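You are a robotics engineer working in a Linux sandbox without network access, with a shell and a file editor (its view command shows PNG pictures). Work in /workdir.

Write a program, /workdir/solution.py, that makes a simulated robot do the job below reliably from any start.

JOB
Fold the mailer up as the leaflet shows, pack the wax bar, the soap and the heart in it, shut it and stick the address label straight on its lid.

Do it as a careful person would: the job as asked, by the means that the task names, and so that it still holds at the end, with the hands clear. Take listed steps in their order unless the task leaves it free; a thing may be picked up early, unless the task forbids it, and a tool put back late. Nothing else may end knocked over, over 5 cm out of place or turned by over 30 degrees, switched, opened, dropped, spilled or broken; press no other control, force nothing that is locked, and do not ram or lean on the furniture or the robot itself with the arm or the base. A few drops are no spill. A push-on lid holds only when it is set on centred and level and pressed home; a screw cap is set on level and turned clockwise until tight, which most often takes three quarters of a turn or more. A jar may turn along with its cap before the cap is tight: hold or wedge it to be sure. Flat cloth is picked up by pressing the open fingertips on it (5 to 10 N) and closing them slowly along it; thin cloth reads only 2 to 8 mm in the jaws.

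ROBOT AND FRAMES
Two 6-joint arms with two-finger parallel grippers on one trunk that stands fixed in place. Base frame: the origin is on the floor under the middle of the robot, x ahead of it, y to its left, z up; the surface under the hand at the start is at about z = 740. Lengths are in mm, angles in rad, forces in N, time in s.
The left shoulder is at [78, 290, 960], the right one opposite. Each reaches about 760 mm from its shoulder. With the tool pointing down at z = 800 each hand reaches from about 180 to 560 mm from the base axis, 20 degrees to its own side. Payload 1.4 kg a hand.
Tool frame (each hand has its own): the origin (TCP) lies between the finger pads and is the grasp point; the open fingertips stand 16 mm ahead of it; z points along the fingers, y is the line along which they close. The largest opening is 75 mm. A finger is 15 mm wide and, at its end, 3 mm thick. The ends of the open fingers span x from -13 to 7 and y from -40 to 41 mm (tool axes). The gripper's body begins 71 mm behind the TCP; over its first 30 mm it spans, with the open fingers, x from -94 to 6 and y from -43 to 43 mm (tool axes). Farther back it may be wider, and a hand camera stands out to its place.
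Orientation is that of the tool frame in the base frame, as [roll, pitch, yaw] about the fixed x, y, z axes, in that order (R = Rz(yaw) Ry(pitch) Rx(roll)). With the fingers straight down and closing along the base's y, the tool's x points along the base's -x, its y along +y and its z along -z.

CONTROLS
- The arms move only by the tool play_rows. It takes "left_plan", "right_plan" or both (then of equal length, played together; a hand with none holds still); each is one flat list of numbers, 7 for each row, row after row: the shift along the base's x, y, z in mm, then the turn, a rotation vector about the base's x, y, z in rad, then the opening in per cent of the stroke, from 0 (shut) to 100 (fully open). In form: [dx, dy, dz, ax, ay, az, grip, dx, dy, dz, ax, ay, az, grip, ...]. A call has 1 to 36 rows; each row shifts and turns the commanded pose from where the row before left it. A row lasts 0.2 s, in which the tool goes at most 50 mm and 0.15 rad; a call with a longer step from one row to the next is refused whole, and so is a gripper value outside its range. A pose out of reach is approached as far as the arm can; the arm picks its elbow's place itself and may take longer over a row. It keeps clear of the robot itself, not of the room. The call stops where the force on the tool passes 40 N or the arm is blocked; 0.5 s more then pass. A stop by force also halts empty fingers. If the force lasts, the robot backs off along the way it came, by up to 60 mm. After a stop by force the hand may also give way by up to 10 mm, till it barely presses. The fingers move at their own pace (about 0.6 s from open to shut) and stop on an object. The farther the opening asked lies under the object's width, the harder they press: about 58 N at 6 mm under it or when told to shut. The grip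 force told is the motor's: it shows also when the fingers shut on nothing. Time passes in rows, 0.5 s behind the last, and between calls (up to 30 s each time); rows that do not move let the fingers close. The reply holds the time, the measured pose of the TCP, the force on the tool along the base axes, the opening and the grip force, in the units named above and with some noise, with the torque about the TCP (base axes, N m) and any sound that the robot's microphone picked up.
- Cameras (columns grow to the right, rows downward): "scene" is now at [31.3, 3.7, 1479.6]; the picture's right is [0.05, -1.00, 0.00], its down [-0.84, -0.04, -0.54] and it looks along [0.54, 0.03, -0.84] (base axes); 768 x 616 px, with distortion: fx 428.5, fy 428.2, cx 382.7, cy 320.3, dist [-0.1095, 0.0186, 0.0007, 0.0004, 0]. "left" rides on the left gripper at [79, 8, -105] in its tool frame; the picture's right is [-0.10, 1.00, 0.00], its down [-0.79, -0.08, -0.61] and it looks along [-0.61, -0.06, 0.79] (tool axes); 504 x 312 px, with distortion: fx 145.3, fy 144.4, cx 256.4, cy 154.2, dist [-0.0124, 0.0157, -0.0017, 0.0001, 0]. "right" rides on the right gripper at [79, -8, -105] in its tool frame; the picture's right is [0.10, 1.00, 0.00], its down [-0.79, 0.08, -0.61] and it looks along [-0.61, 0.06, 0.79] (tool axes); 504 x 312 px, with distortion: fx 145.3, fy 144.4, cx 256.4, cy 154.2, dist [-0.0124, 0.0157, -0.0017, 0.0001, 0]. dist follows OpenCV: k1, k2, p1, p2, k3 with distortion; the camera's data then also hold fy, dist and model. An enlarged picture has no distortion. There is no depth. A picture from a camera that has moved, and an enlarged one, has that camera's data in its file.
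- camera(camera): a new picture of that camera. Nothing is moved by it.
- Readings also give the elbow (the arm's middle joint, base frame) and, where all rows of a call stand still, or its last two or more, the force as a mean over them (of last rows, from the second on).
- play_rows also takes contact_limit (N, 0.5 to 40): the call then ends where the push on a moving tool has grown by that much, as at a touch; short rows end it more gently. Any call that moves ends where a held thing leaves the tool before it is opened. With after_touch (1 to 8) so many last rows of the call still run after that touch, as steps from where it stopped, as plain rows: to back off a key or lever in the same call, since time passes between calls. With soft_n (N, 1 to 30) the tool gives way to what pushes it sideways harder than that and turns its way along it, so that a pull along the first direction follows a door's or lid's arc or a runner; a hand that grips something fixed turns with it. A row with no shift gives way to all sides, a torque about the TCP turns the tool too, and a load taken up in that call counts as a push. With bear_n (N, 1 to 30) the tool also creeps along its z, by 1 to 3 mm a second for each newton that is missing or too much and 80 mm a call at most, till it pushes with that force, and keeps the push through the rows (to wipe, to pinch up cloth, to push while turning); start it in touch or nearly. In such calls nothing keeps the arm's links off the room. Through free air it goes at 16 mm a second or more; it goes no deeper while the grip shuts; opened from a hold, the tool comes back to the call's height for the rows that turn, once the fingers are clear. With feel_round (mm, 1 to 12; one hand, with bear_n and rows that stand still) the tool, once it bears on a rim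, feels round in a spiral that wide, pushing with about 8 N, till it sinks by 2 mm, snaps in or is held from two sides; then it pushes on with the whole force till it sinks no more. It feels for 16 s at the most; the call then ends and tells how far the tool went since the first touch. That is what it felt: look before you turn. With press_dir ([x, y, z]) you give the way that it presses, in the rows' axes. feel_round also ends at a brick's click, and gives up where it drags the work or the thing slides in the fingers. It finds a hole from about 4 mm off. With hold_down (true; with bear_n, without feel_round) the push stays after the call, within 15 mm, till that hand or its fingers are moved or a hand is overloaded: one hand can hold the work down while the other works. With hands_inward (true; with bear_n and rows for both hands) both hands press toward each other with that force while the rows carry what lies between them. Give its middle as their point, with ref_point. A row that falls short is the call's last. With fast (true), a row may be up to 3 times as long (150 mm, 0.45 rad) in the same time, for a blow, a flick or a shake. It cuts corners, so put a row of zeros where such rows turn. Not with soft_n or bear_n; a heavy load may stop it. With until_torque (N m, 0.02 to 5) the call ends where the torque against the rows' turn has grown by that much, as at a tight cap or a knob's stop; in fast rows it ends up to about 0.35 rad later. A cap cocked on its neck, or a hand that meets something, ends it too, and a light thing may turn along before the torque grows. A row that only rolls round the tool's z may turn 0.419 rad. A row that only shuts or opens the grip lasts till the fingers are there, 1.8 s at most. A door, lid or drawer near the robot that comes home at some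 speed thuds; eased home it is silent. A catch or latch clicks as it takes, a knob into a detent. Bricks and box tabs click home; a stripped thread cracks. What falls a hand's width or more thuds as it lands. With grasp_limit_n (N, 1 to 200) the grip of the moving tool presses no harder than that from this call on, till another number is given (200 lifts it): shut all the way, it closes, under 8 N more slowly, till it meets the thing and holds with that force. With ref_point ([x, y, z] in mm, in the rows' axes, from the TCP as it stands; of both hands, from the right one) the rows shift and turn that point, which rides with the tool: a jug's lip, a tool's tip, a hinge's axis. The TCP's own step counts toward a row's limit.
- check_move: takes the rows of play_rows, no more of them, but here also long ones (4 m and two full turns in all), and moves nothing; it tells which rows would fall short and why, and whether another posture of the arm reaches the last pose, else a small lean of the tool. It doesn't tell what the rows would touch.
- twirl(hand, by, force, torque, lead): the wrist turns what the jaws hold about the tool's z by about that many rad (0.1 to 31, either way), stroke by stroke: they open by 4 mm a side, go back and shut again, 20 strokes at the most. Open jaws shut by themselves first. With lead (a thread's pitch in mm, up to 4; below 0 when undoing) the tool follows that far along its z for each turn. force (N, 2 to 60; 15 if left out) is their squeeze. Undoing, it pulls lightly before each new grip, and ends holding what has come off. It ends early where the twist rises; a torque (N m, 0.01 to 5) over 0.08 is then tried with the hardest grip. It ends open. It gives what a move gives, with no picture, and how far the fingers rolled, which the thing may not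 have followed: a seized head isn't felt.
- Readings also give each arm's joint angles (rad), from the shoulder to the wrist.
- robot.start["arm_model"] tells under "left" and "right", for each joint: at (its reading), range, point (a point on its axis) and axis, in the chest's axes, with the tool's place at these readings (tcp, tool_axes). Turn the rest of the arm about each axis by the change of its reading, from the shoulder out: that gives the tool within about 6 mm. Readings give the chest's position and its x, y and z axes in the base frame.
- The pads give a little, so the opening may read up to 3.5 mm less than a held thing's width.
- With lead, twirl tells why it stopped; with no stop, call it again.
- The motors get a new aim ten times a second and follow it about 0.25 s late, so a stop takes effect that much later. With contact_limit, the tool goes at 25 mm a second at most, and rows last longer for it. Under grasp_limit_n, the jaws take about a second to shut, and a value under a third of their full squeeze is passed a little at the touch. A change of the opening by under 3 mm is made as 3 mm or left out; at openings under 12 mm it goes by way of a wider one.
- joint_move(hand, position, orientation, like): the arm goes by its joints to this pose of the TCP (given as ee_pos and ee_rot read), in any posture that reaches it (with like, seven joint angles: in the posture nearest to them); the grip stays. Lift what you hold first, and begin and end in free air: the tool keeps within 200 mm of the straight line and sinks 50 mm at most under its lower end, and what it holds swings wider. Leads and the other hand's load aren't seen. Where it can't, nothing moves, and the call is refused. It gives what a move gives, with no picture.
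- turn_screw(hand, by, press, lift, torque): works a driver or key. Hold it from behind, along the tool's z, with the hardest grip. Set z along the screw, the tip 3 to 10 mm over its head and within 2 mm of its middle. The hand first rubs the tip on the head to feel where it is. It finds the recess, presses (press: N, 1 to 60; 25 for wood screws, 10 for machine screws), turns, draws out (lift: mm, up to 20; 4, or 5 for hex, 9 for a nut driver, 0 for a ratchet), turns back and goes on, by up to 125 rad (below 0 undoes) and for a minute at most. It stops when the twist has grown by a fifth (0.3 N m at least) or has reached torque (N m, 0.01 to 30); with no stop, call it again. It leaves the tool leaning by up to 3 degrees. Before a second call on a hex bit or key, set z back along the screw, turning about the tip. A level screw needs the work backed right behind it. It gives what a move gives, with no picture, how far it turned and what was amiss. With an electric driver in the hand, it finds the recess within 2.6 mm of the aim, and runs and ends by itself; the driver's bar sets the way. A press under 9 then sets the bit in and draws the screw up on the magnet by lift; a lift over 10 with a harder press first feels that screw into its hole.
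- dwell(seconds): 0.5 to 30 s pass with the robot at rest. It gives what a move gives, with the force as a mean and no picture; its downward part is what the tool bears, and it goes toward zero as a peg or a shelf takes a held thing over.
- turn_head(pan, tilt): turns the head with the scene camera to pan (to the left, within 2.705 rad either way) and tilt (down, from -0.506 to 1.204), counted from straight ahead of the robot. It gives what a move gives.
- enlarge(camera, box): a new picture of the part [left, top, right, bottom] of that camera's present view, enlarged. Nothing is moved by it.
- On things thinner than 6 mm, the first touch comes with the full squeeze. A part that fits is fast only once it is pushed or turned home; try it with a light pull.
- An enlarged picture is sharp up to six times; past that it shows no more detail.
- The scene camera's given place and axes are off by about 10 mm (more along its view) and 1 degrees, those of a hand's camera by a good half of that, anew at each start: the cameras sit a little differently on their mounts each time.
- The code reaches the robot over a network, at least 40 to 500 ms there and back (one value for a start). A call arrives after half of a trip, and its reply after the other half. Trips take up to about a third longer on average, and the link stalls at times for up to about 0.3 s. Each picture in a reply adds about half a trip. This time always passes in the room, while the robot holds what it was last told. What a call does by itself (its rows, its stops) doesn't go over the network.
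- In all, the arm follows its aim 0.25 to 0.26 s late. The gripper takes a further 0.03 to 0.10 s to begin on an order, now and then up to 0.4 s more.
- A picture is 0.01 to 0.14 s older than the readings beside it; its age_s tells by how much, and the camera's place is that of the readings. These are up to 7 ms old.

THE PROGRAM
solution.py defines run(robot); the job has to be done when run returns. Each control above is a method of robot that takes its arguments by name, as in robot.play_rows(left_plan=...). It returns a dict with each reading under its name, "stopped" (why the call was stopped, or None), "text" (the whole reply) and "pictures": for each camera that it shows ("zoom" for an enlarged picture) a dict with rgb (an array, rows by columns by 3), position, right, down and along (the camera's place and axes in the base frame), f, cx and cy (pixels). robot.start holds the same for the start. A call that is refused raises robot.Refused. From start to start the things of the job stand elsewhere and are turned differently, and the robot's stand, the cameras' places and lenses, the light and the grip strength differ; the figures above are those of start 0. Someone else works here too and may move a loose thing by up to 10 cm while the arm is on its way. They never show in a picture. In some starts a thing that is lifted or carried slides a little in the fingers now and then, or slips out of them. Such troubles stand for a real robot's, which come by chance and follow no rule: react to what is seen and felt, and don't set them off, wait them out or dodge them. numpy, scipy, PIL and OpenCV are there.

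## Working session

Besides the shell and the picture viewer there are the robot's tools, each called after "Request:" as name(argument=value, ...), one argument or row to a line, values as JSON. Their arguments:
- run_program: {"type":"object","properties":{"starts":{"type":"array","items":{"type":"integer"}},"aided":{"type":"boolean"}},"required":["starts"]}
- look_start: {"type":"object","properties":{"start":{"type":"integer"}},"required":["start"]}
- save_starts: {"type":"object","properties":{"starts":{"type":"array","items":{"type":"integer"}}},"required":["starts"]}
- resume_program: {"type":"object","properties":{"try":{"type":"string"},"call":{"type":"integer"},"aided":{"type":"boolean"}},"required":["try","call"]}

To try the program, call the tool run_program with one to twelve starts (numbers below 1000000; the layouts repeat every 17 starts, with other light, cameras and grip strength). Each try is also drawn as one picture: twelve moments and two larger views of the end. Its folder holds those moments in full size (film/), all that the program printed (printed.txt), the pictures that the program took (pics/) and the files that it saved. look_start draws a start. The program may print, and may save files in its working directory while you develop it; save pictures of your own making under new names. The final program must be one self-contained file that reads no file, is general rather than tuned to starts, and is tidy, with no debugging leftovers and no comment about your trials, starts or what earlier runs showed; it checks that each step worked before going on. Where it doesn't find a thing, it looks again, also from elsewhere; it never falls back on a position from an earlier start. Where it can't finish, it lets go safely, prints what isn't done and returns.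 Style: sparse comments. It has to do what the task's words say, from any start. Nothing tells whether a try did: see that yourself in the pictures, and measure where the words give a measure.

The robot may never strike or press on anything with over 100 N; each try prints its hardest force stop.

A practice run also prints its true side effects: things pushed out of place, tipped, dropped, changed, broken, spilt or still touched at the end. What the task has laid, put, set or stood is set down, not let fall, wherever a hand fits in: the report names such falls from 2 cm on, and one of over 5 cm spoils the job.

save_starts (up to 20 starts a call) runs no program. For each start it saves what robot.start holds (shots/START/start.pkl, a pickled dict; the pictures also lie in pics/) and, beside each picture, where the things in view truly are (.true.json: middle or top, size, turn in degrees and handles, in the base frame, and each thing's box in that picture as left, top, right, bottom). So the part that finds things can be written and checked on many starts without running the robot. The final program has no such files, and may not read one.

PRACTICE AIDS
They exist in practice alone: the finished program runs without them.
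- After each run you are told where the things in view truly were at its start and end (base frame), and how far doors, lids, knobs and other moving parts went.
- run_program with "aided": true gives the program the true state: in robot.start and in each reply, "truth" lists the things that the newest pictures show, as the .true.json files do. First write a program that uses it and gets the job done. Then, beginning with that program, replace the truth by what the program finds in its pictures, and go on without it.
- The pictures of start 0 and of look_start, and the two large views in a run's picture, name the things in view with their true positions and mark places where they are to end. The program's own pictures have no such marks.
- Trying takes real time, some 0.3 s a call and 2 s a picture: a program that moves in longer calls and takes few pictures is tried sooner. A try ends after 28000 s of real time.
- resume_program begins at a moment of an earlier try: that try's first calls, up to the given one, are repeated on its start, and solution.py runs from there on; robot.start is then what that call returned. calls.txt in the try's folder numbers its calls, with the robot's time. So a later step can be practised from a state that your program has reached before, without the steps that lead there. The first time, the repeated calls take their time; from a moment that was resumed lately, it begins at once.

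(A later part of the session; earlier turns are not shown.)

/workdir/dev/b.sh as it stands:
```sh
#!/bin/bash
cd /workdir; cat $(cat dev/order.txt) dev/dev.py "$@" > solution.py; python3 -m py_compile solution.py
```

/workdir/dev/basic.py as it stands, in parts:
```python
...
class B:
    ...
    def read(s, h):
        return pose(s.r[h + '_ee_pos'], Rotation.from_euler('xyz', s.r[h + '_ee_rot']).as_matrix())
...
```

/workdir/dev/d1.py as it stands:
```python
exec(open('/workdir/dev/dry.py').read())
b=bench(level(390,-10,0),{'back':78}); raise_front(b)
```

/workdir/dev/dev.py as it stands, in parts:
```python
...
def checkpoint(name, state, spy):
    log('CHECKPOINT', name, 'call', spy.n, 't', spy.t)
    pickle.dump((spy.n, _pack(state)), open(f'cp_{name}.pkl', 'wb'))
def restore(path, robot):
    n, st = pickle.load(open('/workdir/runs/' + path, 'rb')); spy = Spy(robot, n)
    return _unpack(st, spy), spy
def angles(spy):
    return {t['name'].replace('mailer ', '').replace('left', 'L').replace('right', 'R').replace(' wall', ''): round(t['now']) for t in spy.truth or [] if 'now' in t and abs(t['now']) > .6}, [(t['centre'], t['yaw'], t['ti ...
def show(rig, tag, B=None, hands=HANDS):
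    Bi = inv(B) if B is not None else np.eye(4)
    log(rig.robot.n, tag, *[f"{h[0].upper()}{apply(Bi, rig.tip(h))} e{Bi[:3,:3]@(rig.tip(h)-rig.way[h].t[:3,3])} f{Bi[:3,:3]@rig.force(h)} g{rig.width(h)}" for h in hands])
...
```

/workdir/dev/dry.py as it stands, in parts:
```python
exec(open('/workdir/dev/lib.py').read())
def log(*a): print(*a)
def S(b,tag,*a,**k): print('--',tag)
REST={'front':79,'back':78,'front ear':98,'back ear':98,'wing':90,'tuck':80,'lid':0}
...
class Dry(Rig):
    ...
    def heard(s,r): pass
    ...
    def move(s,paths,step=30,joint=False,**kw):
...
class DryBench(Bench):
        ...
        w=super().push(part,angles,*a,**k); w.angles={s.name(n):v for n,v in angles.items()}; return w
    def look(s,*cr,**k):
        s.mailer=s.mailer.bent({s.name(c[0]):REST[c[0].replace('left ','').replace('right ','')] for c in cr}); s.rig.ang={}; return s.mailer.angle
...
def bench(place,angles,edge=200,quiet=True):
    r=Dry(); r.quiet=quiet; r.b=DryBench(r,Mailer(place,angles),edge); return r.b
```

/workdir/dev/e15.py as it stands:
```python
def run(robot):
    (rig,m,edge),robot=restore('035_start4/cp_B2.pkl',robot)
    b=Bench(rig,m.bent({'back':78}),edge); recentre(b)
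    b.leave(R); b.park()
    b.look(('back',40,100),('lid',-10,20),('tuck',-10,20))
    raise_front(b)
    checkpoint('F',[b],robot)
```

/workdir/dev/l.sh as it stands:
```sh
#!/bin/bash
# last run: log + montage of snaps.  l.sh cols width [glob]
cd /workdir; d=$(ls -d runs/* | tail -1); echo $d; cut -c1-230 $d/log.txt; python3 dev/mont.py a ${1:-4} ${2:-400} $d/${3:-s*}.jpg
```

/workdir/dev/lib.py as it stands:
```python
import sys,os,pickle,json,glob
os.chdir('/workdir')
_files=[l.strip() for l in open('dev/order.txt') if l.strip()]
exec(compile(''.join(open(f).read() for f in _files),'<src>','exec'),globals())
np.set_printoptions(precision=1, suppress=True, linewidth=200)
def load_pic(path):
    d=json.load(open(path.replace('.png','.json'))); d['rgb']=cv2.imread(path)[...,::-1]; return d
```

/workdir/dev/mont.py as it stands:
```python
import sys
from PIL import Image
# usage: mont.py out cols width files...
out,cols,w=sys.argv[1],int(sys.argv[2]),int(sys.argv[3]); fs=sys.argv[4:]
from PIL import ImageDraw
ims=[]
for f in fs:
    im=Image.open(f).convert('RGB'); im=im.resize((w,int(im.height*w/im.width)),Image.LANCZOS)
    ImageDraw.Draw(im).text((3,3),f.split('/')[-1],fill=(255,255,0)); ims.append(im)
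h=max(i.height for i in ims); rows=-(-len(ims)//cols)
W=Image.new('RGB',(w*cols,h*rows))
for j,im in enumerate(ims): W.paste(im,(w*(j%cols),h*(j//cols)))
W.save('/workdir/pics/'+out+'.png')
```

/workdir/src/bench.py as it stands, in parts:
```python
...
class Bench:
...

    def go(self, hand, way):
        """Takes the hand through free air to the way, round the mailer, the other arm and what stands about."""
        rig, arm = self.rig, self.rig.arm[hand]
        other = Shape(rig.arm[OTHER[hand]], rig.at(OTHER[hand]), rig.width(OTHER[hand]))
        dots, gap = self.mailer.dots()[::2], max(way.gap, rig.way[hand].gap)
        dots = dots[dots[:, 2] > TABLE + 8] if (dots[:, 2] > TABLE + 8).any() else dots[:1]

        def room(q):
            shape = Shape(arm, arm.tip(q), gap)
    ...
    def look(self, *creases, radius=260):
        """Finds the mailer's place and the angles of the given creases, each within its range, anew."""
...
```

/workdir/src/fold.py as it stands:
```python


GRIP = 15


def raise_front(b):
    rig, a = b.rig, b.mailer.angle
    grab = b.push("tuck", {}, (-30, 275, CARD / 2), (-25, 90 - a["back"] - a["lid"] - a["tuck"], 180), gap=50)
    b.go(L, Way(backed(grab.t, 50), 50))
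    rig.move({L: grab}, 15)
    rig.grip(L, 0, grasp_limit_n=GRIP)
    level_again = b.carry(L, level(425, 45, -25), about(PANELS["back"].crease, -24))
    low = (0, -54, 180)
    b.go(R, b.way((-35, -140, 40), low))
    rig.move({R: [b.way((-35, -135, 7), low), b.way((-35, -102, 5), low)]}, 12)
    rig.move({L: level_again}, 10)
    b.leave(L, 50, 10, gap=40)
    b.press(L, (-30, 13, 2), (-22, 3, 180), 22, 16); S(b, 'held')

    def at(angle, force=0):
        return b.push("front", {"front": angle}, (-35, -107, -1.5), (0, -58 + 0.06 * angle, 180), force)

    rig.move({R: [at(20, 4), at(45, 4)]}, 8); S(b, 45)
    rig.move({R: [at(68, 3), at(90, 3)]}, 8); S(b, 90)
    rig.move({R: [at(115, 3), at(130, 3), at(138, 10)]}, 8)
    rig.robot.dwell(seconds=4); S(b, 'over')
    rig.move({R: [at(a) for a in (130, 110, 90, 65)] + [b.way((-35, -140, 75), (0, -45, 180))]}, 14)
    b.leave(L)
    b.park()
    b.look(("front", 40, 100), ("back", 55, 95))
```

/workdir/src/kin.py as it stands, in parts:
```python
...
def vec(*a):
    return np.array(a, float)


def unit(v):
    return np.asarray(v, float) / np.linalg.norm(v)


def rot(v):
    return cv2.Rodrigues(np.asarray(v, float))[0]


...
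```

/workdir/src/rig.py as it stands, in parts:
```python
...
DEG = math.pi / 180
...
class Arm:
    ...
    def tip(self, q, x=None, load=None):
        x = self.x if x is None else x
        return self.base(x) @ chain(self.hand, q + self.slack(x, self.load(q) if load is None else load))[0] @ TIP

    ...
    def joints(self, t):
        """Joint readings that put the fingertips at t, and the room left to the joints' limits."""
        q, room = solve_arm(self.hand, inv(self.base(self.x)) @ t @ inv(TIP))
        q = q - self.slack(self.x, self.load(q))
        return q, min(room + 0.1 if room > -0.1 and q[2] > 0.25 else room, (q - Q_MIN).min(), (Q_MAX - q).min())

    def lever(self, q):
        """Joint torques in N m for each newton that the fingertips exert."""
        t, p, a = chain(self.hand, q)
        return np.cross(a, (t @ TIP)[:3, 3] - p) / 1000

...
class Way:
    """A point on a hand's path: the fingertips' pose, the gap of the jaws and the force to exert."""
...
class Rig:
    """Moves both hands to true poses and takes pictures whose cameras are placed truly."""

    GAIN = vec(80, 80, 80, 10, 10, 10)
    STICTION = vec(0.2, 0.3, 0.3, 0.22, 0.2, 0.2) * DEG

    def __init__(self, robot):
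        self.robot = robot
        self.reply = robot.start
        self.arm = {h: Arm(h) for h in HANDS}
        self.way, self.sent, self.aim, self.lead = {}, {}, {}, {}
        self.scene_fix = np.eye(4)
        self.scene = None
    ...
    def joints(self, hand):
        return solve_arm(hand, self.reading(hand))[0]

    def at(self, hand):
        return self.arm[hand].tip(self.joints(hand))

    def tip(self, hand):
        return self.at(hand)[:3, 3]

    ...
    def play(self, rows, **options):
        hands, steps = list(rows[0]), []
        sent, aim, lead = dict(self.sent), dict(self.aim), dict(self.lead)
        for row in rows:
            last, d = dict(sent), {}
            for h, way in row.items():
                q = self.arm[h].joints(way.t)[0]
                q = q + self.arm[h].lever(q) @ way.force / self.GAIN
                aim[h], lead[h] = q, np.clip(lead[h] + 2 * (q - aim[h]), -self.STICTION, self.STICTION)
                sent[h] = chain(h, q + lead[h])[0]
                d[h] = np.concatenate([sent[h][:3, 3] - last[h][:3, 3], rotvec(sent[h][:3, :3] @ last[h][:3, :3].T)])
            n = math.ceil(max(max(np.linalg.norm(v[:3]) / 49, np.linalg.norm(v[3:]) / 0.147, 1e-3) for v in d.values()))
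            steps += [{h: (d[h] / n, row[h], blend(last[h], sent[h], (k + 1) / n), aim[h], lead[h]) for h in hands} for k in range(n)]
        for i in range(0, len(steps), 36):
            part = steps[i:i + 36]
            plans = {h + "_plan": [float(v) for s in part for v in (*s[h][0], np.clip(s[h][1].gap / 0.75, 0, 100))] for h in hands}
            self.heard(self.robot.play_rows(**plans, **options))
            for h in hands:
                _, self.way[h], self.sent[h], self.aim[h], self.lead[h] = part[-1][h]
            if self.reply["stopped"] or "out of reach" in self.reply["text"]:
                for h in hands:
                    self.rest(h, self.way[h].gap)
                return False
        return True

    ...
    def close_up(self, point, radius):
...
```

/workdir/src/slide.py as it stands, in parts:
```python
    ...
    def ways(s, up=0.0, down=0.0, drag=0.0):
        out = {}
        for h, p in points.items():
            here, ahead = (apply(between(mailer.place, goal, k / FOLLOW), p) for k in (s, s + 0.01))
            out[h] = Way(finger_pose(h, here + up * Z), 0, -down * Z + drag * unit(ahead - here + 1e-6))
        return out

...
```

View /workdir/pics/a.png

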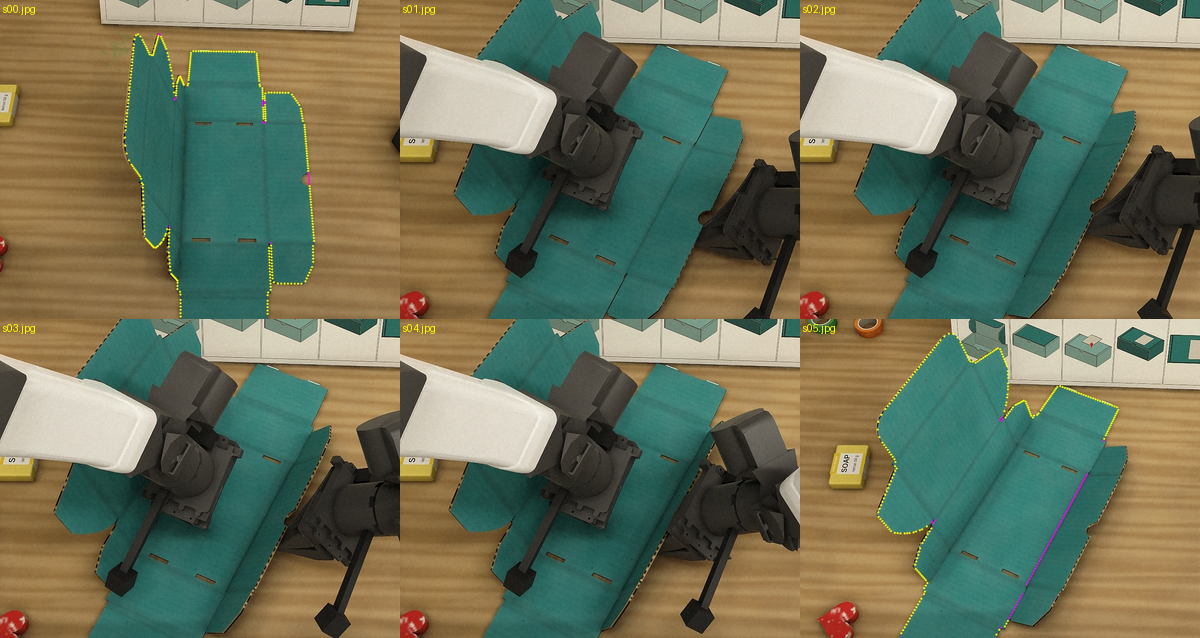

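```bash
cd /workdir; python3 - <<'E'
s=open('/workdir/src/bench.py').read()
s=s.replace('''    def go(self, hand, way):''','''    def fold(self, hand, ways, most, hold=0.0):
        """Pushes along the ways, each time with the force that the card has resisted with so far."""
        rig, force = self.rig, np.linalg.norm(ways[0].force)
        for way in ways:
            normal = unit(way.force)
            rig.move({hand: Way(way.t, way.gap, force * normal)}, 8)
            force = np.clip(rig.force(hand) @ normal, 0.5, most)
            show(rig, 'fold', self.mailer.place, [hand])
        if hold:
            rig.move({hand: Way(force=max(force, np.linalg.norm(way.force)) * normal)})
            rig.heard(rig.robot.dwell(seconds=hold))

    def go(self, hand, way):''')
open('/workdir/src/bench.py','w').write(s)
s=open('/workdir/src/fold.py').read()
i=s.index('    rig.move({R: [at(20, 4)'); j=s.index('    rig.move({R: [at(a) for a in (130')
s=s[:i]+'''    b.fold(R, [at(a, 4) for a in range(24, 133, 12)] + [at(140, 10)], 12, 4); S(b, 'over')
'''+s[j:]
s=s.replace('("front", 40, 100)','("front", 0, 120)')
open('/workdir/src/fold.py','w').write(s)
s=open('/workdir/dev/dry.py').read()
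s=s.replace("def log(*a): print(*a)","def log(*a): print(*a)\ndef show(*a): pass")
s=s.replace("    def look(s,","    def fold(s,hand,ways,most,hold=0): s.rig.move({hand:ways})\n    def look(s,")
open('/workdir/dev/dry.py','w').write(s)
E
dev/b.sh dev/e15.py
```

```text
(no output)
```

Request:
resume_program(
  try="runs/035_start4",
  call=81,
  aided=true,
)

```text
start 4: the program ran to its end; ended at 219 s after 35 calls; force stops 0; side effects: none; picture: runs/041_start4/film.png
truly, at the start (base frame, mm): mailer middle [386.0, -65.0, 741.0], turned -15.0 degrees; wax bar middle [228.0, 450.0, 748.0], turned -87.0 degrees; mailer inside top [387.0, -61.0, 743.0], turned -15.0 degrees; soap middle [506.0, 306.0, 748.0], turned 0.0 degrees; heart middle [272.0, 283.0, 748.0], turned 176.0 degrees; address label middle [385.0, -379.0, 815.0], turned -63.0 degrees; mailer front wall middle [364.0, -153.0, 741.0], turned to 0.0 degrees (shut 90.0, open 0.0); mailer left lid wing middle [325.0, 137.0, 741.0], turned to 0.0 degrees (shut 90.0, open 0.0); mailer left front ear middle [247.0, -121.0, 741.0], turned to -0.0 degrees (shut 90.0, open 0.0); mailer left outer wall middle [261.0, -33.0, 741.0], turned to -0.0 degrees (shut 90.0, open 0.0); mailer tuck flap middle [453.0, 191.0, 741.0], turned to -0.0 degrees (shut 90.0, open 0.0); mailer left wall top middle [227.0, -24.0, 741.0], turned to 0.0 degrees (shut 90.0, open 0.0); mailer lid middle [431.0, 109.0, 741.0], turned to -0.0 degrees (shut 90.0, open 0.0); mailer back wall middle [409.0, 23.0, 741.0], turned to -0.0 degrees (shut 90.0, open 0.0); mailer left inner wall middle [194.0, -15.0, 741.0], turned to 0.0 degrees (shut 90.0, open 0.0); mailer left back ear middle [291.0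, 52.0, 741.0], turned to 0.0 degrees (shut 90.0, open 0.0)
truly, at the end (base frame, mm): mailer middle [435.0, 53.0, 741.0], turned -25.0 degrees; wax bar middle [228.0, 450.0, 748.0], turned -87.0 degrees; mailer inside top [437.0, 56.0, 743.0], turned -25.0 degrees; soap middle [506.0, 306.0, 748.0], turned 0.0 degrees; heart middle [272.0, 283.0, 748.0], turned 176.0 degrees; address label middle [385.0, -379.0, 815.0], turned -63.0 degrees; label feeder middle [422.0, -361.0, 777.0], turned -63.0 degrees; mailer left lid wing middle [374.0, 181.0, 859.0], turned to 0.0 degrees (shut 90.0, open 0.0); mailer left back ear middle [354.0, 166.0, 771.0], turned to -1.0 degrees (shut 90.0, open 0.0); mailer tuck flap middle [483.0, 153.0, 940.0], turned to 0.3 degrees (shut 90.0, open 0.0); mailer left inner wall middle [255.0, 138.0, 743.0], turned to 0.0 degrees (shut 90.0, open 0.0); mailer left wall top middle [286.0, 124.0, 742.0], turned to 0.0 degrees (shut 90.0, open 0.0); mailer lid middle [474.0, 134.0, 858.0], turned to 0.7 degrees (shut 90.0, open 0.0); mailer left outer wall middle [317.0, 109.0, 742.0], turned to 0.6 degrees (shut 90.0, open 0.0); mailer back wall middle [464.0, 113.0, 772.0], turned to 74.8 degrees (shut 90.0, open 0.0)
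truly, parts that move: mailer front wall turns from 90 (shut) to 0 (open) degrees: 0 at the start, 0 to 96.9 on the way, 51.4 at the end; mailer left lid wing turns from 90 (shut) to 0 (open) degrees: 0 at the start, 0 to 0 on the way, 0 at the end; mailer left front ear turns from 90 (shut) to 0 (open) degrees: -0 at the start, -0 to 0.3 on the way, 0.3 at the end; mailer left outer wall turns from 90 (shut) to 0 (open) degrees: -0 at the start, -0 to 0.8 on the way, 0.6 at the end; mailer tuck flap turns from 90 (shut) to 0 (open) degrees: -0 at the start, -0.1 to 1 on the way, 0.3 at the end; mailer left wall top turns from 90 (shut) to 0 (open) degrees: 0 at the start, 0 to 0 on the way, 0 at the end; mailer lid turns from 90 (shut) to 0 (open) degrees: -0 at the start, -0.6 to 0.8 on the way, 0.7 at the end; mailer back wall turns from 90 (shut) to 0 (open) degrees: -0 at the start, -0 to 87 on the way, 74.8 at the end
```

```bash
cd /workdir; dev/l.sh 4 400
```

```text
runs/041_start4
look [373.1 -32.8 -1.3] back=78.5 lid=-0.4 tuck=-0.4 {} [([385.0, -32.0, 741.0], -1.0, 0)]
go right 6 0.0
go left 7 0.0
96 held L[-40.5  13.3   0.4] e[-10.5   0.3  -1.6] f[  0.7  -0.5 -23.5] g16.5 R[ -34.3 -102.4    0.8] e[ 0.7 -0.4 -4.2] f[ 0.3 -2.   2.7] g0.0
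97   snap 1  {'front': 17, 'back': 75, 'L outer': 1, 'L back ear': -1, 'lid': 1} [([435.0, 52.0, 741.0], -25.0, 0)]
98 fold R[ -33.2 -102.8   17.2] e[ 1.8  1.2 -1. ] f[-0.5 -0.6  4.8] g0.0
99 fold R[-34.4 -96.6  27. ] e[ 0.6  2.9 -0.3] f[ 0.3 -0.8  4.9] g0.0
100 fold R[-34.6 -93.7  30.9] e[ 0.4 -0.4 -4.2] f[0.2 0.5 4.3] g0.0
101 fold R[-34.6 -89.4  35.4] e[ 0.4 -3.9 -6.1] f[-0.2  3.   2.7] g0.0
102 fold R[-35.1 -83.   36.8] e[-0.1 -6.5 -9.3] f[-0.4  3.8  2.5] g0.0
103 fold R[-35.  -69.8  42.5] e[ 0.  -3.  -6.3] f[0.1 3.7 2.1] g0.0
104 fold R[-35.3 -59.   44. ] e[-0.3 -2.1 -5.4] f[0.1 2.9 1.4] g0.0
105 fold R[-38.2 -53.1  39.1] e[-3.2 -6.2 -8.8] f[0.1 2.7 0.7] g0.0
106 fold R[-41.  -53.5  26.2] e[ -6.  -16.1 -18.1] f[0.1 4.6 0.1] g0.0
107 fold R[-43.2 -55.5  11.8] e[ -8.2 -26.5 -27.2] f[-0.1  7.8 -1.8] g0.0
108 fold R[-44.6 -56.1   1.3] e[ -9.6 -32.  -33.1] f[-0.4  8.8 -3.7] g0.0
110 over L[-40.2  15.8   0. ] e[-10.2   2.8  -2. ] f[  0.8  -0.7 -23.4] g16.6 R[-44.7 -56.1   0.9] e[ -9.7 -32.1 -33.5] f[-0.3 10.8 -6. ] g0.0
111   snap 2  {'front': 66, 'back': 75, 'L back ear': -1, 'lid': 1} [([435.0, 52.0, 741.0], -25.0, 0)]
go left 14 0.0
look [424.4 51.4 -26.0] front=50.3 back=76.3 lid=-0.4 tuck=-0.4 {'L back ear': -1, 'lid': 1, 'back': 75} [([435.0, 53.0, 741.0], -25.0, 0)]
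CHECKPOINT F call 116 t 218.4
```

View /workdir/pics/a.png

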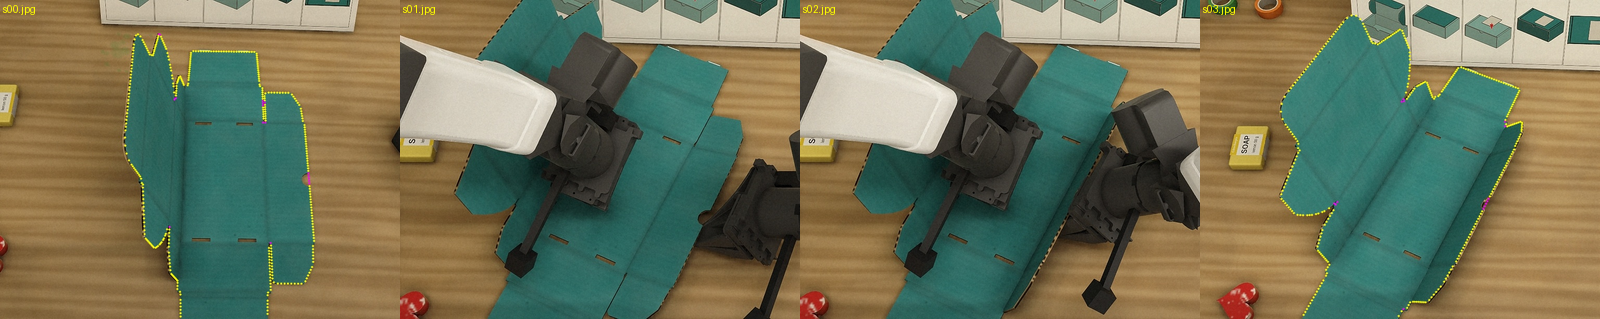

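```bash
cd /workdir; python3 - <<'E'
s=open('/workdir/src/bench.py').read()
i=s.index('    def fold(self'); j=s.index('    def go(self')
s=s[:i]+'''    def fold(self, hand, ways, most, hold=3, stride=3):
        """Pushes along the ways, each time with the force that the card has resisted with so far. Tells how far it fell short."""
        rig, points, last = self.rig, vec(*[w.t[:3, 3] for w in ways]), len(ways) - 1
        force, i = ways[0].force, 0
        for _ in range(2 * len(ways) // stride + hold):
            j = min(i + stride, last)
            force = rot(np.cross(unit(ways[i].force), unit(ways[j].force))) @ force
            force *= min(1.0, most / np.linalg.norm(force))
            rig.move({hand: Way(ways[j].t, ways[j].gap, force)}, 6)
            force, i = rig.force(hand), np.linalg.norm(points - rig.tip(hand), axis=1).argmin()
            show(rig, 'fold %d' % j, self.mailer.place, [hand])
            if j == last:
                hold -= 1
                if hold < 0:
                    break
        return (points[-1] - rig.tip(hand)) @ unit(ways[-1].force)

'''+s[j:]
open('/workdir/src/bench.py','w').write(s)
s=open('/workdir/src/fold.py').read()
s=s.replace("b.fold(R, [at(a, 4) for a in range(24, 133, 12)] + [at(140, 10)], 12, 4); S(b, 'over')","b.fold(R, [at(a, 4) for a in range(16, 149, 4)], 11, 4); S(b, 'over')")
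s=s.replace("22, 16); S(b, 'held')","22, 16)\n    b.look()")
open('/workdir/src/fold.py','w').write(s)
s=open('/workdir/dev/dry.py').read()
s=s.replace("def fold(s,hand,ways,most,hold=0): s.rig.move({hand:ways})","def fold(s,hand,ways,most,hold=0,stride=3): s.rig.move({hand:ways[::-stride*2][::-1]}); return 0")
open('/workdir/dev/dry.py','w').write(s)
E
dev/b.sh dev/e15.py
```

```text
(no output)
```

Request:
resume_program(
  try="runs/035_start4",
  call=81,
  aided=true,
)

```text
start 4: the program ran to its end; ended at 215 s after 35 calls; force stops 0; side effects: none; picture: runs/042_start4/film.png
truly, at the start (base frame, mm): mailer middle [386.0, -65.0, 741.0], turned -15.0 degrees; wax bar middle [228.0, 450.0, 748.0], turned -87.0 degrees; mailer inside top [387.0, -61.0, 743.0], turned -15.0 degrees; soap middle [506.0, 306.0, 748.0], turned 0.0 degrees; heart middle [272.0, 283.0, 748.0], turned 176.0 degrees; address label middle [385.0, -379.0, 815.0], turned -63.0 degrees; mailer front wall middle [364.0, -153.0, 741.0], turned to 0.0 degrees (shut 90.0, open 0.0); mailer left lid wing middle [325.0, 137.0, 741.0], turned to 0.0 degrees (shut 90.0, open 0.0); mailer left front ear middle [247.0, -121.0, 741.0], turned to -0.0 degrees (shut 90.0, open 0.0); mailer left outer wall middle [261.0, -33.0, 741.0], turned to -0.0 degrees (shut 90.0, open 0.0); mailer tuck flap middle [453.0, 191.0, 741.0], turned to -0.0 degrees (shut 90.0, open 0.0); mailer left wall top middle [227.0, -24.0, 741.0], turned to 0.0 degrees (shut 90.0, open 0.0); mailer lid middle [431.0, 109.0, 741.0], turned to -0.0 degrees (shut 90.0, open 0.0); mailer back wall middle [409.0, 23.0, 741.0], turned to -0.0 degrees (shut 90.0, open 0.0); mailer left inner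 wall middle [194.0, -15.0, 741.0], turned to 0.0 degrees (shut 90.0, open 0.0); mailer left back ear middle [291.0, 52.0, 741.0], turned to 0.0 degrees (shut 90.0, open 0.0)
truly, at the end (base frame, mm): mailer middle [435.0, 51.0, 741.0], turned -25.0 degrees; wax bar middle [228.0, 450.0, 748.0], turned -87.0 degrees; mailer inside top [436.0, 55.0, 743.0], turned -25.0 degrees; soap middle [506.0, 306.0, 748.0], turned 0.0 degrees; heart middle [272.0, 283.0, 748.0], turned 176.0 degrees; address label middle [385.0, -379.0, 815.0], turned -63.0 degrees; label feeder middle [422.0, -361.0, 777.0], turned -63.0 degrees; mailer left lid wing middle [373.0, 180.0, 859.0], turned to 0.0 degrees (shut 90.0, open 0.0); mailer left back ear middle [354.0, 164.0, 771.0], turned to -1.0 degrees (shut 90.0, open 0.0); mailer tuck flap middle [482.0, 151.0, 941.0], turned to 0.1 degrees (shut 90.0, open 0.0); mailer left inner wall middle [255.0, 136.0, 743.0], turned to 0.0 degrees (shut 90.0, open 0.0); mailer left wall top middle [286.0, 122.0, 742.0], turned to 0.0 degrees (shut 90.0, open 0.0); mailer lid middle [473.0, 132.0, 858.0], turned to 0.7 degrees (shut 90.0, open 0.0); mailer left outer wall middle [317.0, 107.0, 742.0], turned to 0.8 degrees (shut 90.0, open 0.0); mailer back wall middle [463.0, 112.0, 772.0], turned to 74.9 degrees (shut 90.0, open 0.0)
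truly, parts that move: mailer front wall turns from 90 (shut) to 0 (open) degrees: 0 at the start, 0 to 86.1 on the way, 40.4 at the end; mailer left lid wing turns from 90 (shut) to 0 (open) degrees: 0 at the start, 0 to 0 on the way, 0 at the end; mailer left front ear turns from 90 (shut) to 0 (open) degrees: -0 at the start, -0 to 0.3 on the way, 0.3 at the end; mailer left outer wall turns from 90 (shut) to 0 (open) degrees: -0 at the start, -0 to 0.8 on the way, 0.8 at the end; mailer tuck flap turns from 90 (shut) to 0 (open) degrees: -0 at the start, -0.1 to 0.7 on the way, 0.1 at the end; mailer left wall top turns from 90 (shut) to 0 (open) degrees: 0 at the start, 0 to 0 on the way, 0 at the end; mailer lid turns from 90 (shut) to 0 (open) degrees: -0 at the start, -0.6 to 0.7 on the way, 0.7 at the end; mailer back wall turns from 90 (shut) to 0 (open) degrees: -0 at the start, -0 to 87 on the way, 74.9 at the end
```

```bash
cd /workdir; dev/l.sh 4 400
```

```text
runs/042_start4
look [373.1 -32.9 -1.3] back=78.5 lid=-0.4 tuck=-0.4 {} [([385.0, -32.0, 741.0], -1.0, 0)]
go right 6 0.0
go left 7 0.0
look [426.5 52.9 -24.8] back=78.5 lid=-0.4 tuck=-0.4 {'front': 18, 'back': 75, 'L outer': 1, 'L back ear': -1, 'lid': 1} [([435.0, 51.0, 741.0], -25.0, 0)]
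98 fold 3 R[ -32.7 -101.8   19.6] e[ 2.3  1.  -1.7] f[0.1 0.5 5. ] g0.0
99 fold 6 R[-32.1 -94.7  29.9] e[ 2.9  2.9 -0.1] f[-0.  -1.5  6.3] g0.0
100 fold 10 R[-32.6 -90.9  37.2] e[ 2.4 -2.7 -2.4] f[-0.6  1.5  6.4] g0.0
101 fold 12 R[-33.8 -69.1  63.3] e[ 1.2 13.5 20.1] f[0.  1.2 3.3] g0.0
102 fold 20 R[-29.3 -37.9  74.8] e[ 5.7 18.9 25.4] f[ 0.2 -1.2  0.5] g0.0
103 fold 26 R[-34.3 -35.7  45. ] e[0.7 1.8 0.6] f[ 0.4 -1.8  1.3] g0.0
104 fold 29 R[-32.1 -24.5  44.9] e[2.9 4.5 6. ] f[ 0.3 -1.4  1. ] g0.0
105 fold 32 R[-33.3 -18.5  36.4] e[1.7 3.3 4.5] f[ 0.2 -1.2  0.8] g0.0
106 fold 33 R[-35.8 -18.5  30.6] e[-0.8  1.3  1.4] f[ 0.4 -1.1  1. ] g0.0
107 fold 33 R[-33.7 -17.3  32.3] e[1.3 2.5 3.1] f[ 0.3 -0.8  0.9] g0.0
108 fold 33 R[-33.  -15.1  33.5] e[2.  4.7 4.3] f[ 0.3 -2.   1.1] g0.0
109 fold 33 R[-34.4 -21.7  28.3] e[ 0.6 -1.9 -0.9] f[ 0.2 -0.3  0.5] g0.0
110 fold 33 R[-33.4 -17.4  31.5] e[1.6 2.4 2.3] f[ 0.2 -0.3  0.8] g0.0
110 over L[-38.    7.1   0.4] e[-10.    1.8  -1.6] f[  0.8  -0.4 -23.5] g16.5 R[-33.4 -17.4  31.5] e[1.6 2.4 2.3] f[ 0.2 -0.3  0.8] g0.0
111   snap 2  {'front': 40, 'back': 75, 'L outer': 1, 'L back ear': -1, 'lid': 1} [([435.0, 51.0, 741.0], -25.0, 0)]
go left 14 0.0
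look [424.2 49.8 -25.8] front=39.2 back=76.3 lid=-0.4 tuck=-0.4 {'L back ear': -1, 'lid': 1, 'L outer': 1, 'back': 75} [([435.0, 51.0, 741.0], -25.0, 0)]
CHECKPOINT F call 116 t 214.9
```

```bash
cd /workdir; python3 - <<'E'
s=open('/workdir/src/bench.py').read()
i=s.index('    def fold(self'); j=s.index('    def go(self')
s=s[:i]+'''    def fold(self, hand, ways, most, hold=3, stride=2):
        """Pushes along the ways, each time with the force that the card has resisted with so far. Tells how far it fell short."""
        rig, points, last = self.rig, vec(*[w.t[:3, 3] for w in ways]), len(ways) - 1
        push, across, i = np.linalg.norm(ways[0].force), np.zeros(3), 0
        for _ in range(3 * len(ways) // (2 * stride) + hold):
            j = min(i + stride, last)
            normal = unit(ways[j].force)
            rig.move({hand: Way(ways[j].t, ways[j].gap, push * normal + across)}, 6)
            i = np.linalg.norm(points - rig.tip(hand), axis=1).argmin()
            normal = unit(ways[i].force)
            miss = points[i] - rig.tip(hand)
            across = 0.8 * across + 0.1 * miss
            across -= normal * (across @ normal)
            across *= min(1.0, 1.5 / np.linalg.norm(across))
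            push = np.clip(push + 0.15 * (points[j] - rig.tip(hand)) @ normal, 0.5, most)
            show(rig, 'fold %d %d %.1f %s' % (j, i, push, across @ self.mailer.place[:3, :3]), self.mailer.place, [hand])
            if DEEP: rig.close_up(rig.tip(hand), 80); log('      ', angles(rig.robot)[0])
            if j == last:
                hold -= 1
                if hold < 0:
                    break
        return (points[-1] - rig.tip(hand)) @ unit(ways[-1].force)

'''+s[j:]
open('/workdir/src/bench.py','w').write(s)
s=open('/workdir/src/fold.py').read()
s=s.replace("b.fold(R, [at(a, 4) for a in range(16, 149, 4)], 11, 4); S(b, 'over')","rig.move({R: [at(20, 4), at(45, 5)]}, 8)\n    b.fold(R, [at(a, 5) for a in range(45, 151, 5)], 11, 4); S(b, 'over')")
s=s.replace("(-35, -107, -1.5), (0, -58 + 0.06 * angle, 180)","(-35, -105, -1.5), (0, -np.interp(angle, (30, 70, 90, 110, 130), (56, 36, 28, 36, 50)), 180)")
s=s.replace("    b.look()\n","    b.look(); checkpoint('held',[b],rig.robot)\n    over_front(b)\n\n\ndef over_front(b):\n    rig = b.rig\n")
open('/workdir/src/fold.py','w').write(s)
s=open('/workdir/src/rig.py').read()
s=s.replace('''    def at(self, hand):
        return self.arm[hand].tip(self.joints(hand))
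''','''    def at(self, hand):
        q = self.joints(hand)
        return self.arm[hand].tip(q - self.FLEX * self.GAIN * (self.aim.get(hand, q) - q))
''')
s=s.replace("    STICTION =","    FLEX = vec(0, 0.03, 0.03, 0.7, 0.9, 0.9) * DEG\n    STICTION =")
s=s.replace("q = q + self.arm[h].lever(q) @ way.force / self.GAIN","q = q + self.arm[h].lever(q) @ way.force * (1 / self.GAIN + self.FLEX)")
open('/workdir/src/rig.py','w').write(s)
E
echo "DEEP=False" >> dev/dev.py; sed -i 's/^def show(\*a): pass/def show(*a): pass\ndef checkpoint(*a): pass/' dev/dry.py; python3 dev/d1.py | tail -12; sed -i '1a\    global DEEP; DEEP=True' dev/e15.py; dev/b.sh dev/e15.py
```

```text
R[ -35 -103   14] q[ 23  42 144 -54  56  63]  R:front -4
R[-35 -94  32] q[ 26  32 139 -33  61  62]  R:front -4
R[-35 -84  40] q[ 29  29 132 -17  67  61]  R:front -2
R[-35 -62  47] q[ 34  31 115   9  76  62]  apart -4
R[-35 -38  43] q[ 32  34 124 -17  68  65]  apart -5
R[-35 -21  27] q[ 33  41 125 -32  66  68]  L:front -2
-- over
R[-35 -32  38] q[ 32  37 128 -31  65  67]  apart -8, L:front -0
R[-35 -46  46] q[ 33  32 120  -4  72  63]  apart -3
R[-35 -62  47] q[ 34  31 115   9  76  62]  apart -1
R[-35 -81  42] q[ 30  29 129 -11  69  61]  R:front -1
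go left 14 0.0
```

Request:
resume_program(
  try="runs/035_start4",
  call=81,
  aided=true,
)

```text
start 4: the program ran to its end; ended at 219 s after 47 calls; force stops 0; side effects: none; picture: runs/043_start4/film.png
truly, at the start (base frame, mm): mailer middle [386.0, -65.0, 741.0], turned -15.0 degrees; wax bar middle [228.0, 450.0, 748.0], turned -87.0 degrees; mailer inside top [387.0, -61.0, 743.0], turned -15.0 degrees; soap middle [506.0, 306.0, 748.0], turned 0.0 degrees; heart middle [272.0, 283.0, 748.0], turned 176.0 degrees; address label middle [385.0, -379.0, 815.0], turned -63.0 degrees; mailer front wall middle [364.0, -153.0, 741.0], turned to 0.0 degrees (shut 90.0, open 0.0); mailer left lid wing middle [325.0, 137.0, 741.0], turned to 0.0 degrees (shut 90.0, open 0.0); mailer left front ear middle [247.0, -121.0, 741.0], turned to -0.0 degrees (shut 90.0, open 0.0); mailer left outer wall middle [261.0, -33.0, 741.0], turned to -0.0 degrees (shut 90.0, open 0.0); mailer tuck flap middle [453.0, 191.0, 741.0], turned to -0.0 degrees (shut 90.0, open 0.0); mailer left wall top middle [227.0, -24.0, 741.0], turned to 0.0 degrees (shut 90.0, open 0.0); mailer lid middle [431.0, 109.0, 741.0], turned to -0.0 degrees (shut 90.0, open 0.0); mailer back wall middle [409.0, 23.0, 741.0], turned to -0.0 degrees (shut 90.0, open 0.0); mailer left inner wall middle [194.0, -15.0, 741.0], turned to 0.0 degrees (shut 90.0, open 0.0); mailer left back ear middle [291.0, 52.0, 741.0], turned to 0.0 degrees (shut 90.0, open 0.0)
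truly, at the end (base frame, mm): mailer middle [435.0, 49.0, 741.0], turned -25.0 degrees; wax bar middle [228.0, 450.0, 748.0], turned -87.0 degrees; mailer inside top [437.0, 52.0, 743.0], turned -25.0 degrees; soap middle [506.0, 306.0, 748.0], turned 0.0 degrees; heart middle [272.0, 283.0, 748.0], turned 176.0 degrees; address label middle [385.0, -379.0, 815.0], turned -63.0 degrees; label feeder middle [422.0, -361.0, 777.0], turned -63.0 degrees; mailer left lid wing middle [374.0, 177.0, 859.0], turned to 0.0 degrees (shut 90.0, open 0.0); mailer left back ear middle [354.0, 161.0, 770.0], turned to -1.0 degrees (shut 90.0, open 0.0); mailer tuck flap middle [482.0, 149.0, 941.0], turned to 0.9 degrees (shut 90.0, open 0.0); mailer left inner wall middle [255.0, 133.0, 743.0], turned to 0.0 degrees (shut 90.0, open 0.0); mailer left wall top middle [286.0, 119.0, 742.0], turned to 0.0 degrees (shut 90.0, open 0.0); mailer lid middle [473.0, 130.0, 858.0], turned to 0.8 degrees (shut 90.0, open 0.0); mailer left outer wall middle [317.0, 104.0, 742.0], turned to 0.7 degrees (shut 90.0, open 0.0)
truly, parts that move: mailer front wall turns from 90 (shut) to 0 (open) degrees: 0 at the start, 0 to 81.4 on the way, 48.7 at the end; mailer left lid wing turns from 90 (shut) to 0 (open) degrees: 0 at the start, 0 to 0 on the way, 0 at the end; mailer left front ear turns from 90 (shut) to 0 (open) degrees: -0 at the start, -0 to 0.4 on the way, 0.4 at the end; mailer left outer wall turns from 90 (shut) to 0 (open) degrees: -0 at the start, -0 to 1.1 on the way, 0.7 at the end; mailer tuck flap turns from 90 (shut) to 0 (open) degrees: -0 at the start, -0.1 to 0.9 on the way, 0.9 at the end; mailer left wall top turns from 90 (shut) to 0 (open) degrees: 0 at the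 start, 0 to 0 on the way, 0 at the end; mailer lid turns from 90 (shut) to 0 (open) degrees: -0 at the start, -0.6 to 0.8 on the way, 0.8 at the end; mailer back wall turns from 90 (shut) to 0 (open) degrees: -0 at the start, -0 to 87.1 on the way, 74.7 at the end
```

```bash
cd /workdir; dev/l.sh 4 400 | sed "s/'L back ear': -1,\?//; s/'lid': 1,\?//; s/'L outer': 1,\?//; s/ g0.0//"
```

```text
runs/043_start4
look [373.2 -32.7 -1.3] back=78.5 lid=-0.4 tuck=-0.4 {} [([385.0, -31.0, 741.0], -1.0, 0)]
go right 6 0.0
go left 7 0.0
look [427.0 51.0 -24.5] back=78.5 lid=-0.4 tuck=-0.4 {'front': 19, 'back': 75,   } [([435.0, 49.0, 741.0], -25.0, 0)]
CHECKPOINT held call 97 t 184.2
99 fold 2 1 5.6 [-0.1 -0.2  0.3] R[-33.9 -88.5  32.1] e[ 1.1 -0.7 -5.3] f[-0.1  1.5  6. ]
       {'front': 58, 'back': 75,   }
101 fold 3 2 6.2 [-0.2 -0.4  0.6] R[-33.9 -85.1  34. ] e[ 1.1 -0.6 -5.8] f[-0.1  1.6  6.4]
       {'front': 64, 'back': 75,   }
103 fold 4 6 5.2 [-0.2 -0.2  0.7] R[-34.2 -74.7  43.3] e[0.8 6.3 1.5] f[0.1 2.4 5.5]
       {'front': 81, 'back': 75,   }
105 fold 8 14 2.3 [-0.4 -0.6 -1.3] R[-29.7 -31.7  75. ] e[ 5.3 34.2 28.1] f[ 0.2  1.1 -0.2]
       {'back': 75, 'front': 49,   }
107 fold 16 16 2.3 [0.2 0.2 0.2] R[-39.7 -43.2  28.9] e[ -4.7  -8.3 -11.8] f[ 0.   0.7 -0.5]
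       {'front': 49, 'back': 75,   }
109 fold 18 18 2.1 [0.  0.3 0.3] R[-34.1 -29.2  33.2] e[ 0.9 -0.7 -2.7] f[-0.   1.  -0.2]
       {'front': 49, 'back': 75,   }
111 fold 20 21 1.8 [0.1 0.3 0.2] R[-35.4 -21.2  28.4] e[-0.4  1.7 -1.6] f[ 0.2 -0.8  0.5]
       {'front': 49, 'back': 75,   }
113 fold 21 21 1.3 [0.1 0.4 0.2] R[-35.7 -20.5  23.4] e[-0.7  0.  -3.4] f[ 0.1 -0.9  0.7]
       {'front': 48, 'back': 75,   }
115 fold 21 21 1.0 [0.1 0.4 0.3] R[-35.5 -20.8  24. ] e[-0.5 -0.2 -2.8] f[ 0.1 -0.3  0.9]
       {'front': 48, 'back': 75,   }
117 fold 21 21 0.7 [0.1 0.4 0.3] R[-35.1 -20.5  24.8] e[-0.1  0.1 -2.1] f[ 0.1 -0.2  0.9]
       {'front': 49, 'back': 75,   }
119 fold 21 21 0.6 [0.1 0.3 0.2] R[-34.8 -19.6  26.5] e[ 0.2  0.9 -0.3] f[0.2 0.1 0.5]
       {'front': 50, 'back': 75,   }
121 fold 21 21 0.5 [0.1 0.1 0.1] R[-35.6 -18.9  26.9] e[-0.6  1.7  0.1] f[ 0.3 -0.6  0.8]
       {'front': 49, 'back': 75,   }
122 over L[-33.3   6.1   3.5] e[-4.  -0.8  1.5] f[  0.2  -0.1 -23.8] g16.5 R[-35.6 -18.9  26.9] e[-0.6  1.7  0.1] f[ 0.3 -0.6  0.8]
123   snap 2  {'front': 49, 'back': 75,   } [([435.0, 49.0, 741.0], -25.0, 0)]
go left 14 0.0
look [424.9 47.6 -25.6] front=47.3 back=76.4 lid=-0.4 tuck=-0.4 { 'tuck flap': 1,  } [([435.0, 49.0, 741.0], -25.0, 0)]
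CHECKPOINT F call 128 t 218.3
```

```bash
cd /workdir
python3 - <<'E'
s=open('/workdir/src/bench.py').read()
i=s.index('    def fold(self'); j=s.index('    def go(self')
s=s[:i]+'''    def fold(self, hand, ways, hold=4.0):
        """Pushes along the ways, adding force across the tool where the fingertips are pushed aside. Tells how far they fell short."""
        rig, extra = self.rig, np.zeros(3)
        for way in ways:
            rig.move({hand: Way(way.t, way.gap, way.force + extra)}, 6)
            miss, axis = way.t[:3, 3] - rig.tip(hand), way.t[:3, 2]
            extra = 0.75 * extra + 0.06 * (miss - axis * (miss @ axis))
            extra *= min(1.0, 2.5 / np.linalg.norm(extra))
            show(rig, 'fold %s' % (extra @ self.mailer.place[:3, :3]), self.mailer.place, [hand])
            if DEEP: rig.close_up(rig.tip(hand), 80); log('      ', angles(rig.robot)[0])
        if hold:
            rig.heard(rig.robot.dwell(seconds=hold))
        return (way.t[:3, 3] - rig.tip(hand)) @ unit(way.force)

'''+s[j:]
open('/workdir/src/bench.py','w').write(s)
s=open('/workdir/src/fold.py').read()
s=s.replace("b.fold(R, [at(a, 5) for a in range(45, 151, 5)], 11, 4)","b.fold(R, [at(a, np.interp(a, (65, 100, 130, 140), (5.5, 3.3, 3.3, 9))) for a in range(50, 141, 10)])")
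s=s.replace("(-35, -105, -1.5)","(-35, -103, -1.5)").replace("b.look(); checkpoint","b.look(('front', 5, 35), ('back', 65, 85)); checkpoint")
open('/workdir/src/fold.py','w').write(s)
s=open('/workdir/dev/dry.py').read()
s=s.replace("def fold(s,hand,ways,most,hold=0,stride=3): s.rig.move({hand:ways[::-stride*2][::-1]})","def fold(s,hand,ways,hold=0): s.rig.move({hand:ways})")
open('/workdir/dev/dry.py','w').write(s)
E
cat > dev/e17.py <<'E'
def run(robot):
    global DEEP; DEEP=True
    (b,),robot=restore('043_start4/cp_held.pkl',robot)
    b.look(('front', 5, 35), ('back', 65, 85))
    over_front(b)
    checkpoint('F',[b],robot)
E
cat > dev/l.sh <<'E'
#!/bin/bash
# last run: log + montage of snaps.  l.sh cols width [glob]
cd /workdir; d=$(ls -d runs/* | tail -1); echo $d; sed -E "s/'[A-Za-z ]+': -?1([,}])/\1/g; s/\{[, ]*/{/; s/(, )+/, /g; s/ g0.0//g; s/'//g" $d/log.txt | cut -c1-230; ls $d/s*.jpg >/dev/null 2>&1 && python3 dev/mont.py a ${1:-4} ${2:-400} $d/${3:-s*}.jpg
E
dev/b.sh dev/e17.py
```

```text
(no output)
```

Request:
resume_program(
  try="runs/043_start4",
  call=97,
  aided=true,
)

```text
start 4: the program ran to its end; ended at 222 s after 29 calls; force stops 0; side effects: none; picture: runs/044_start4/film.png
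truly, at the start (base frame, mm): mailer middle [386.0, -65.0, 741.0], turned -15.0 degrees; wax bar middle [228.0, 450.0, 748.0], turned -87.0 degrees; mailer inside top [387.0, -61.0, 743.0], turned -15.0 degrees; soap middle [506.0, 306.0, 748.0], turned 0.0 degrees; heart middle [272.0, 283.0, 748.0], turned 176.0 degrees; address label middle [385.0, -379.0, 815.0], turned -63.0 degrees; mailer front wall middle [364.0, -153.0, 741.0], turned to 0.0 degrees (shut 90.0, open 0.0); mailer left lid wing middle [325.0, 137.0, 741.0], turned to 0.0 degrees (shut 90.0, open 0.0); mailer left front ear middle [247.0, -121.0, 741.0], turned to -0.0 degrees (shut 90.0, open 0.0); mailer left outer wall middle [261.0, -33.0, 741.0], turned to -0.0 degrees (shut 90.0, open 0.0); mailer tuck flap middle [453.0, 191.0, 741.0], turned to -0.0 degrees (shut 90.0, open 0.0); mailer left wall top middle [227.0, -24.0, 741.0], turned to 0.0 degrees (shut 90.0, open 0.0); mailer lid middle [431.0, 109.0, 741.0], turned to -0.0 degrees (shut 90.0, open 0.0); mailer back wall middle [409.0, 23.0, 741.0], turned to -0.0 degrees (shut 90.0, open 0.0); mailer left inner wall middle [194.0, -15.0, 741.0], turned to 0.0 degrees (shut 90.0, open 0.0); mailer left back ear middle [291.0, 52.0, 741.0], turned to 0.0 degrees (shut 90.0, open 0.0)
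truly, at the end (base frame, mm): mailer middle [434.0, 51.0, 741.0], turned -26.0 degrees; wax bar middle [228.0, 450.0, 748.0], turned -87.0 degrees; mailer inside top [436.0, 55.0, 743.0], turned -26.0 degrees; soap middle [506.0, 306.0, 748.0], turned 0.0 degrees; heart middle [272.0, 283.0, 748.0], turned 176.0 degrees; address label middle [385.0, -379.0, 815.0], turned -63.0 degrees; label feeder middle [422.0, -361.0, 777.0], turned -63.0 degrees; mailer left lid wing middle [375.0, 181.0, 859.0], turned to 0.0 degrees (shut 90.0, open 0.0); mailer left back ear middle [355.0, 165.0, 771.0], turned to -1.0 degrees (shut 90.0, open 0.0); mailer tuck flap middle [483.0, 152.0, 940.0], turned to 0.3 degrees (shut 90.0, open 0.0); mailer left inner wall middle [255.0, 139.0, 742.0], turned to 0.0 degrees (shut 90.0, open 0.0); mailer left wall top middle [286.0, 124.0, 742.0], turned to 0.0 degrees (shut 90.0, open 0.0); mailer lid middle [474.0, 132.0, 858.0], turned to 0.5 degrees (shut 90.0, open 0.0); mailer left outer wall middle [317.0, 108.0, 742.0], turned to 0.0 degrees (shut 90.0, open 0.0)
truly, parts that move: mailer front wall turns from 90 (shut) to 0 (open) degrees: 0 at the start, 0 to 136.7 on the way, 79.5 at the end; mailer left lid wing turns from 90 (shut) to 0 (open) degrees: 0 at the start, 0 to 0 on the way, 0 at the end; mailer left front ear turns from 90 (shut) to 0 (open) degrees: -0 at the start, -4.1 to 0.4 on the way, -1.2 at the end; mailer left outer wall turns from 90 (shut) to 0 (open) degrees: -0 at the start, -0 to 0.8 on the way, 0 at the end; mailer tuck flap turns from 90 (shut) to 0 (open) degrees: -0 at the start, -0.1 to 0.5 on the way, 0.3 at the end; mailer left wall top turns from 90 (shut) to 0 (open) degrees: 0 at the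 start, 0 to 0 on the way, 0 at the end; mailer lid turns from 90 (shut) to 0 (open) degrees: -0 at the start, -0.6 to 0.5 on the way, 0.5 at the end; mailer back wall turns from 90 (shut) to 0 (open) degrees: -0 at the start, -0 to 87 on the way, 74.8 at the end
```

```bash
cd /workdir; dev/l.sh 4 400
```

```text
runs/044_start4
look [424.0 49.6 -26.4] front=15.7 back=76.0 lid=-0.4 tuck=-0.4 {front: 17, back: 75, } [([434.0, 51.0, 741.0], -26.0, 0)]
100 fold [-0.4 -0.1 -0.1] R[-28.4 -86.   34.6] e[6.6 3.4 1.4] f[-0.8  2.7  4.4]
       {front: 58, back: 75, }
102 fold [-0.7 -0.2 -0.2] R[-28.2 -79.9  38.5] e[6.8 3.6 0.5] f[-1.   2.9  4. ]
       {front: 67, back: 75, }
104 fold [-0.9 -0.3 -0.2] R[-28.4 -74.   41. ] e[ 6.6  2.7 -0.7] f[-1.4  3.2  3.1]
       {front: 75, back: 75, }
106 fold [-1.1 -0.1 -0.1] R[-28.9 -69.9  42.3] e[ 6.1 -0.4 -1.9] f[-1.9  4.   1.4]
       {front: 81, back: 75, }
108 fold [-1.1  0.  -0. ] R[-29.7 -63.9  43.2] e[ 5.3 -2.1 -2.2] f[-1.8  4.2  0.2]
       {front: 89, back: 75, }
110 fold [-1.1  0.3  0.1] R[-31.  -57.7  42.6] e[ 4.  -3.5 -2.5] f[-1.8  4.2 -0.6]
       {front: 97, back: 75, }
112 fold [-0.7  0.6  0.4] R[-37.2 -52.8  39.1] e[-2.2 -6.2 -4.6] f[-1.   5.1 -1.2]
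       {front: 105, back: 75, }
114 fold [-0.2  0.8  0.6] R[-40.3 -45.4  34.7] e[-5.3 -6.  -6.2] f[-0.2  4.2 -0.6]
       {front: 116, back: 75, }
116 fold [0.2 0.9 0.9] R[-40.1 -38.8  30.5] e[-5.1 -5.9 -6.4] f[ 0.1  4.2 -0.7]
       {front: 128, back: 75, }
118 fold [0.5 1.  1. ] R[-40.8 -33.7  26.9] e[-5.8 -6.6 -4.9] f[ 0.2  8.8 -6.4]
       {front: 137, back: 75, L front ear: -4, R front ear: -4}
120 over L[-32.    9.    3.3] e[-4.7  0.4  1.3] f[  0.3  -0.2 -23.9] g15.3 R[-41.1 -33.7  26.6] e[-6.1 -6.6 -5.2] f[ 0.3  8.6 -6.3]
121   snap 1  {front: 137, back: 75, L front ear: -4, R front ear: -4} [([434.0, 52.0, 741.0], -26.0, 0)]
go left 11 0.0
look [423.6 49.8 -26.5] front=117.7 back=76.0 lid=-0.4 tuck=-0.4 {} [([434.0, 51.0, 741.0], -26.0, 0)]
CHECKPOINT F call 126 t 221.4
```

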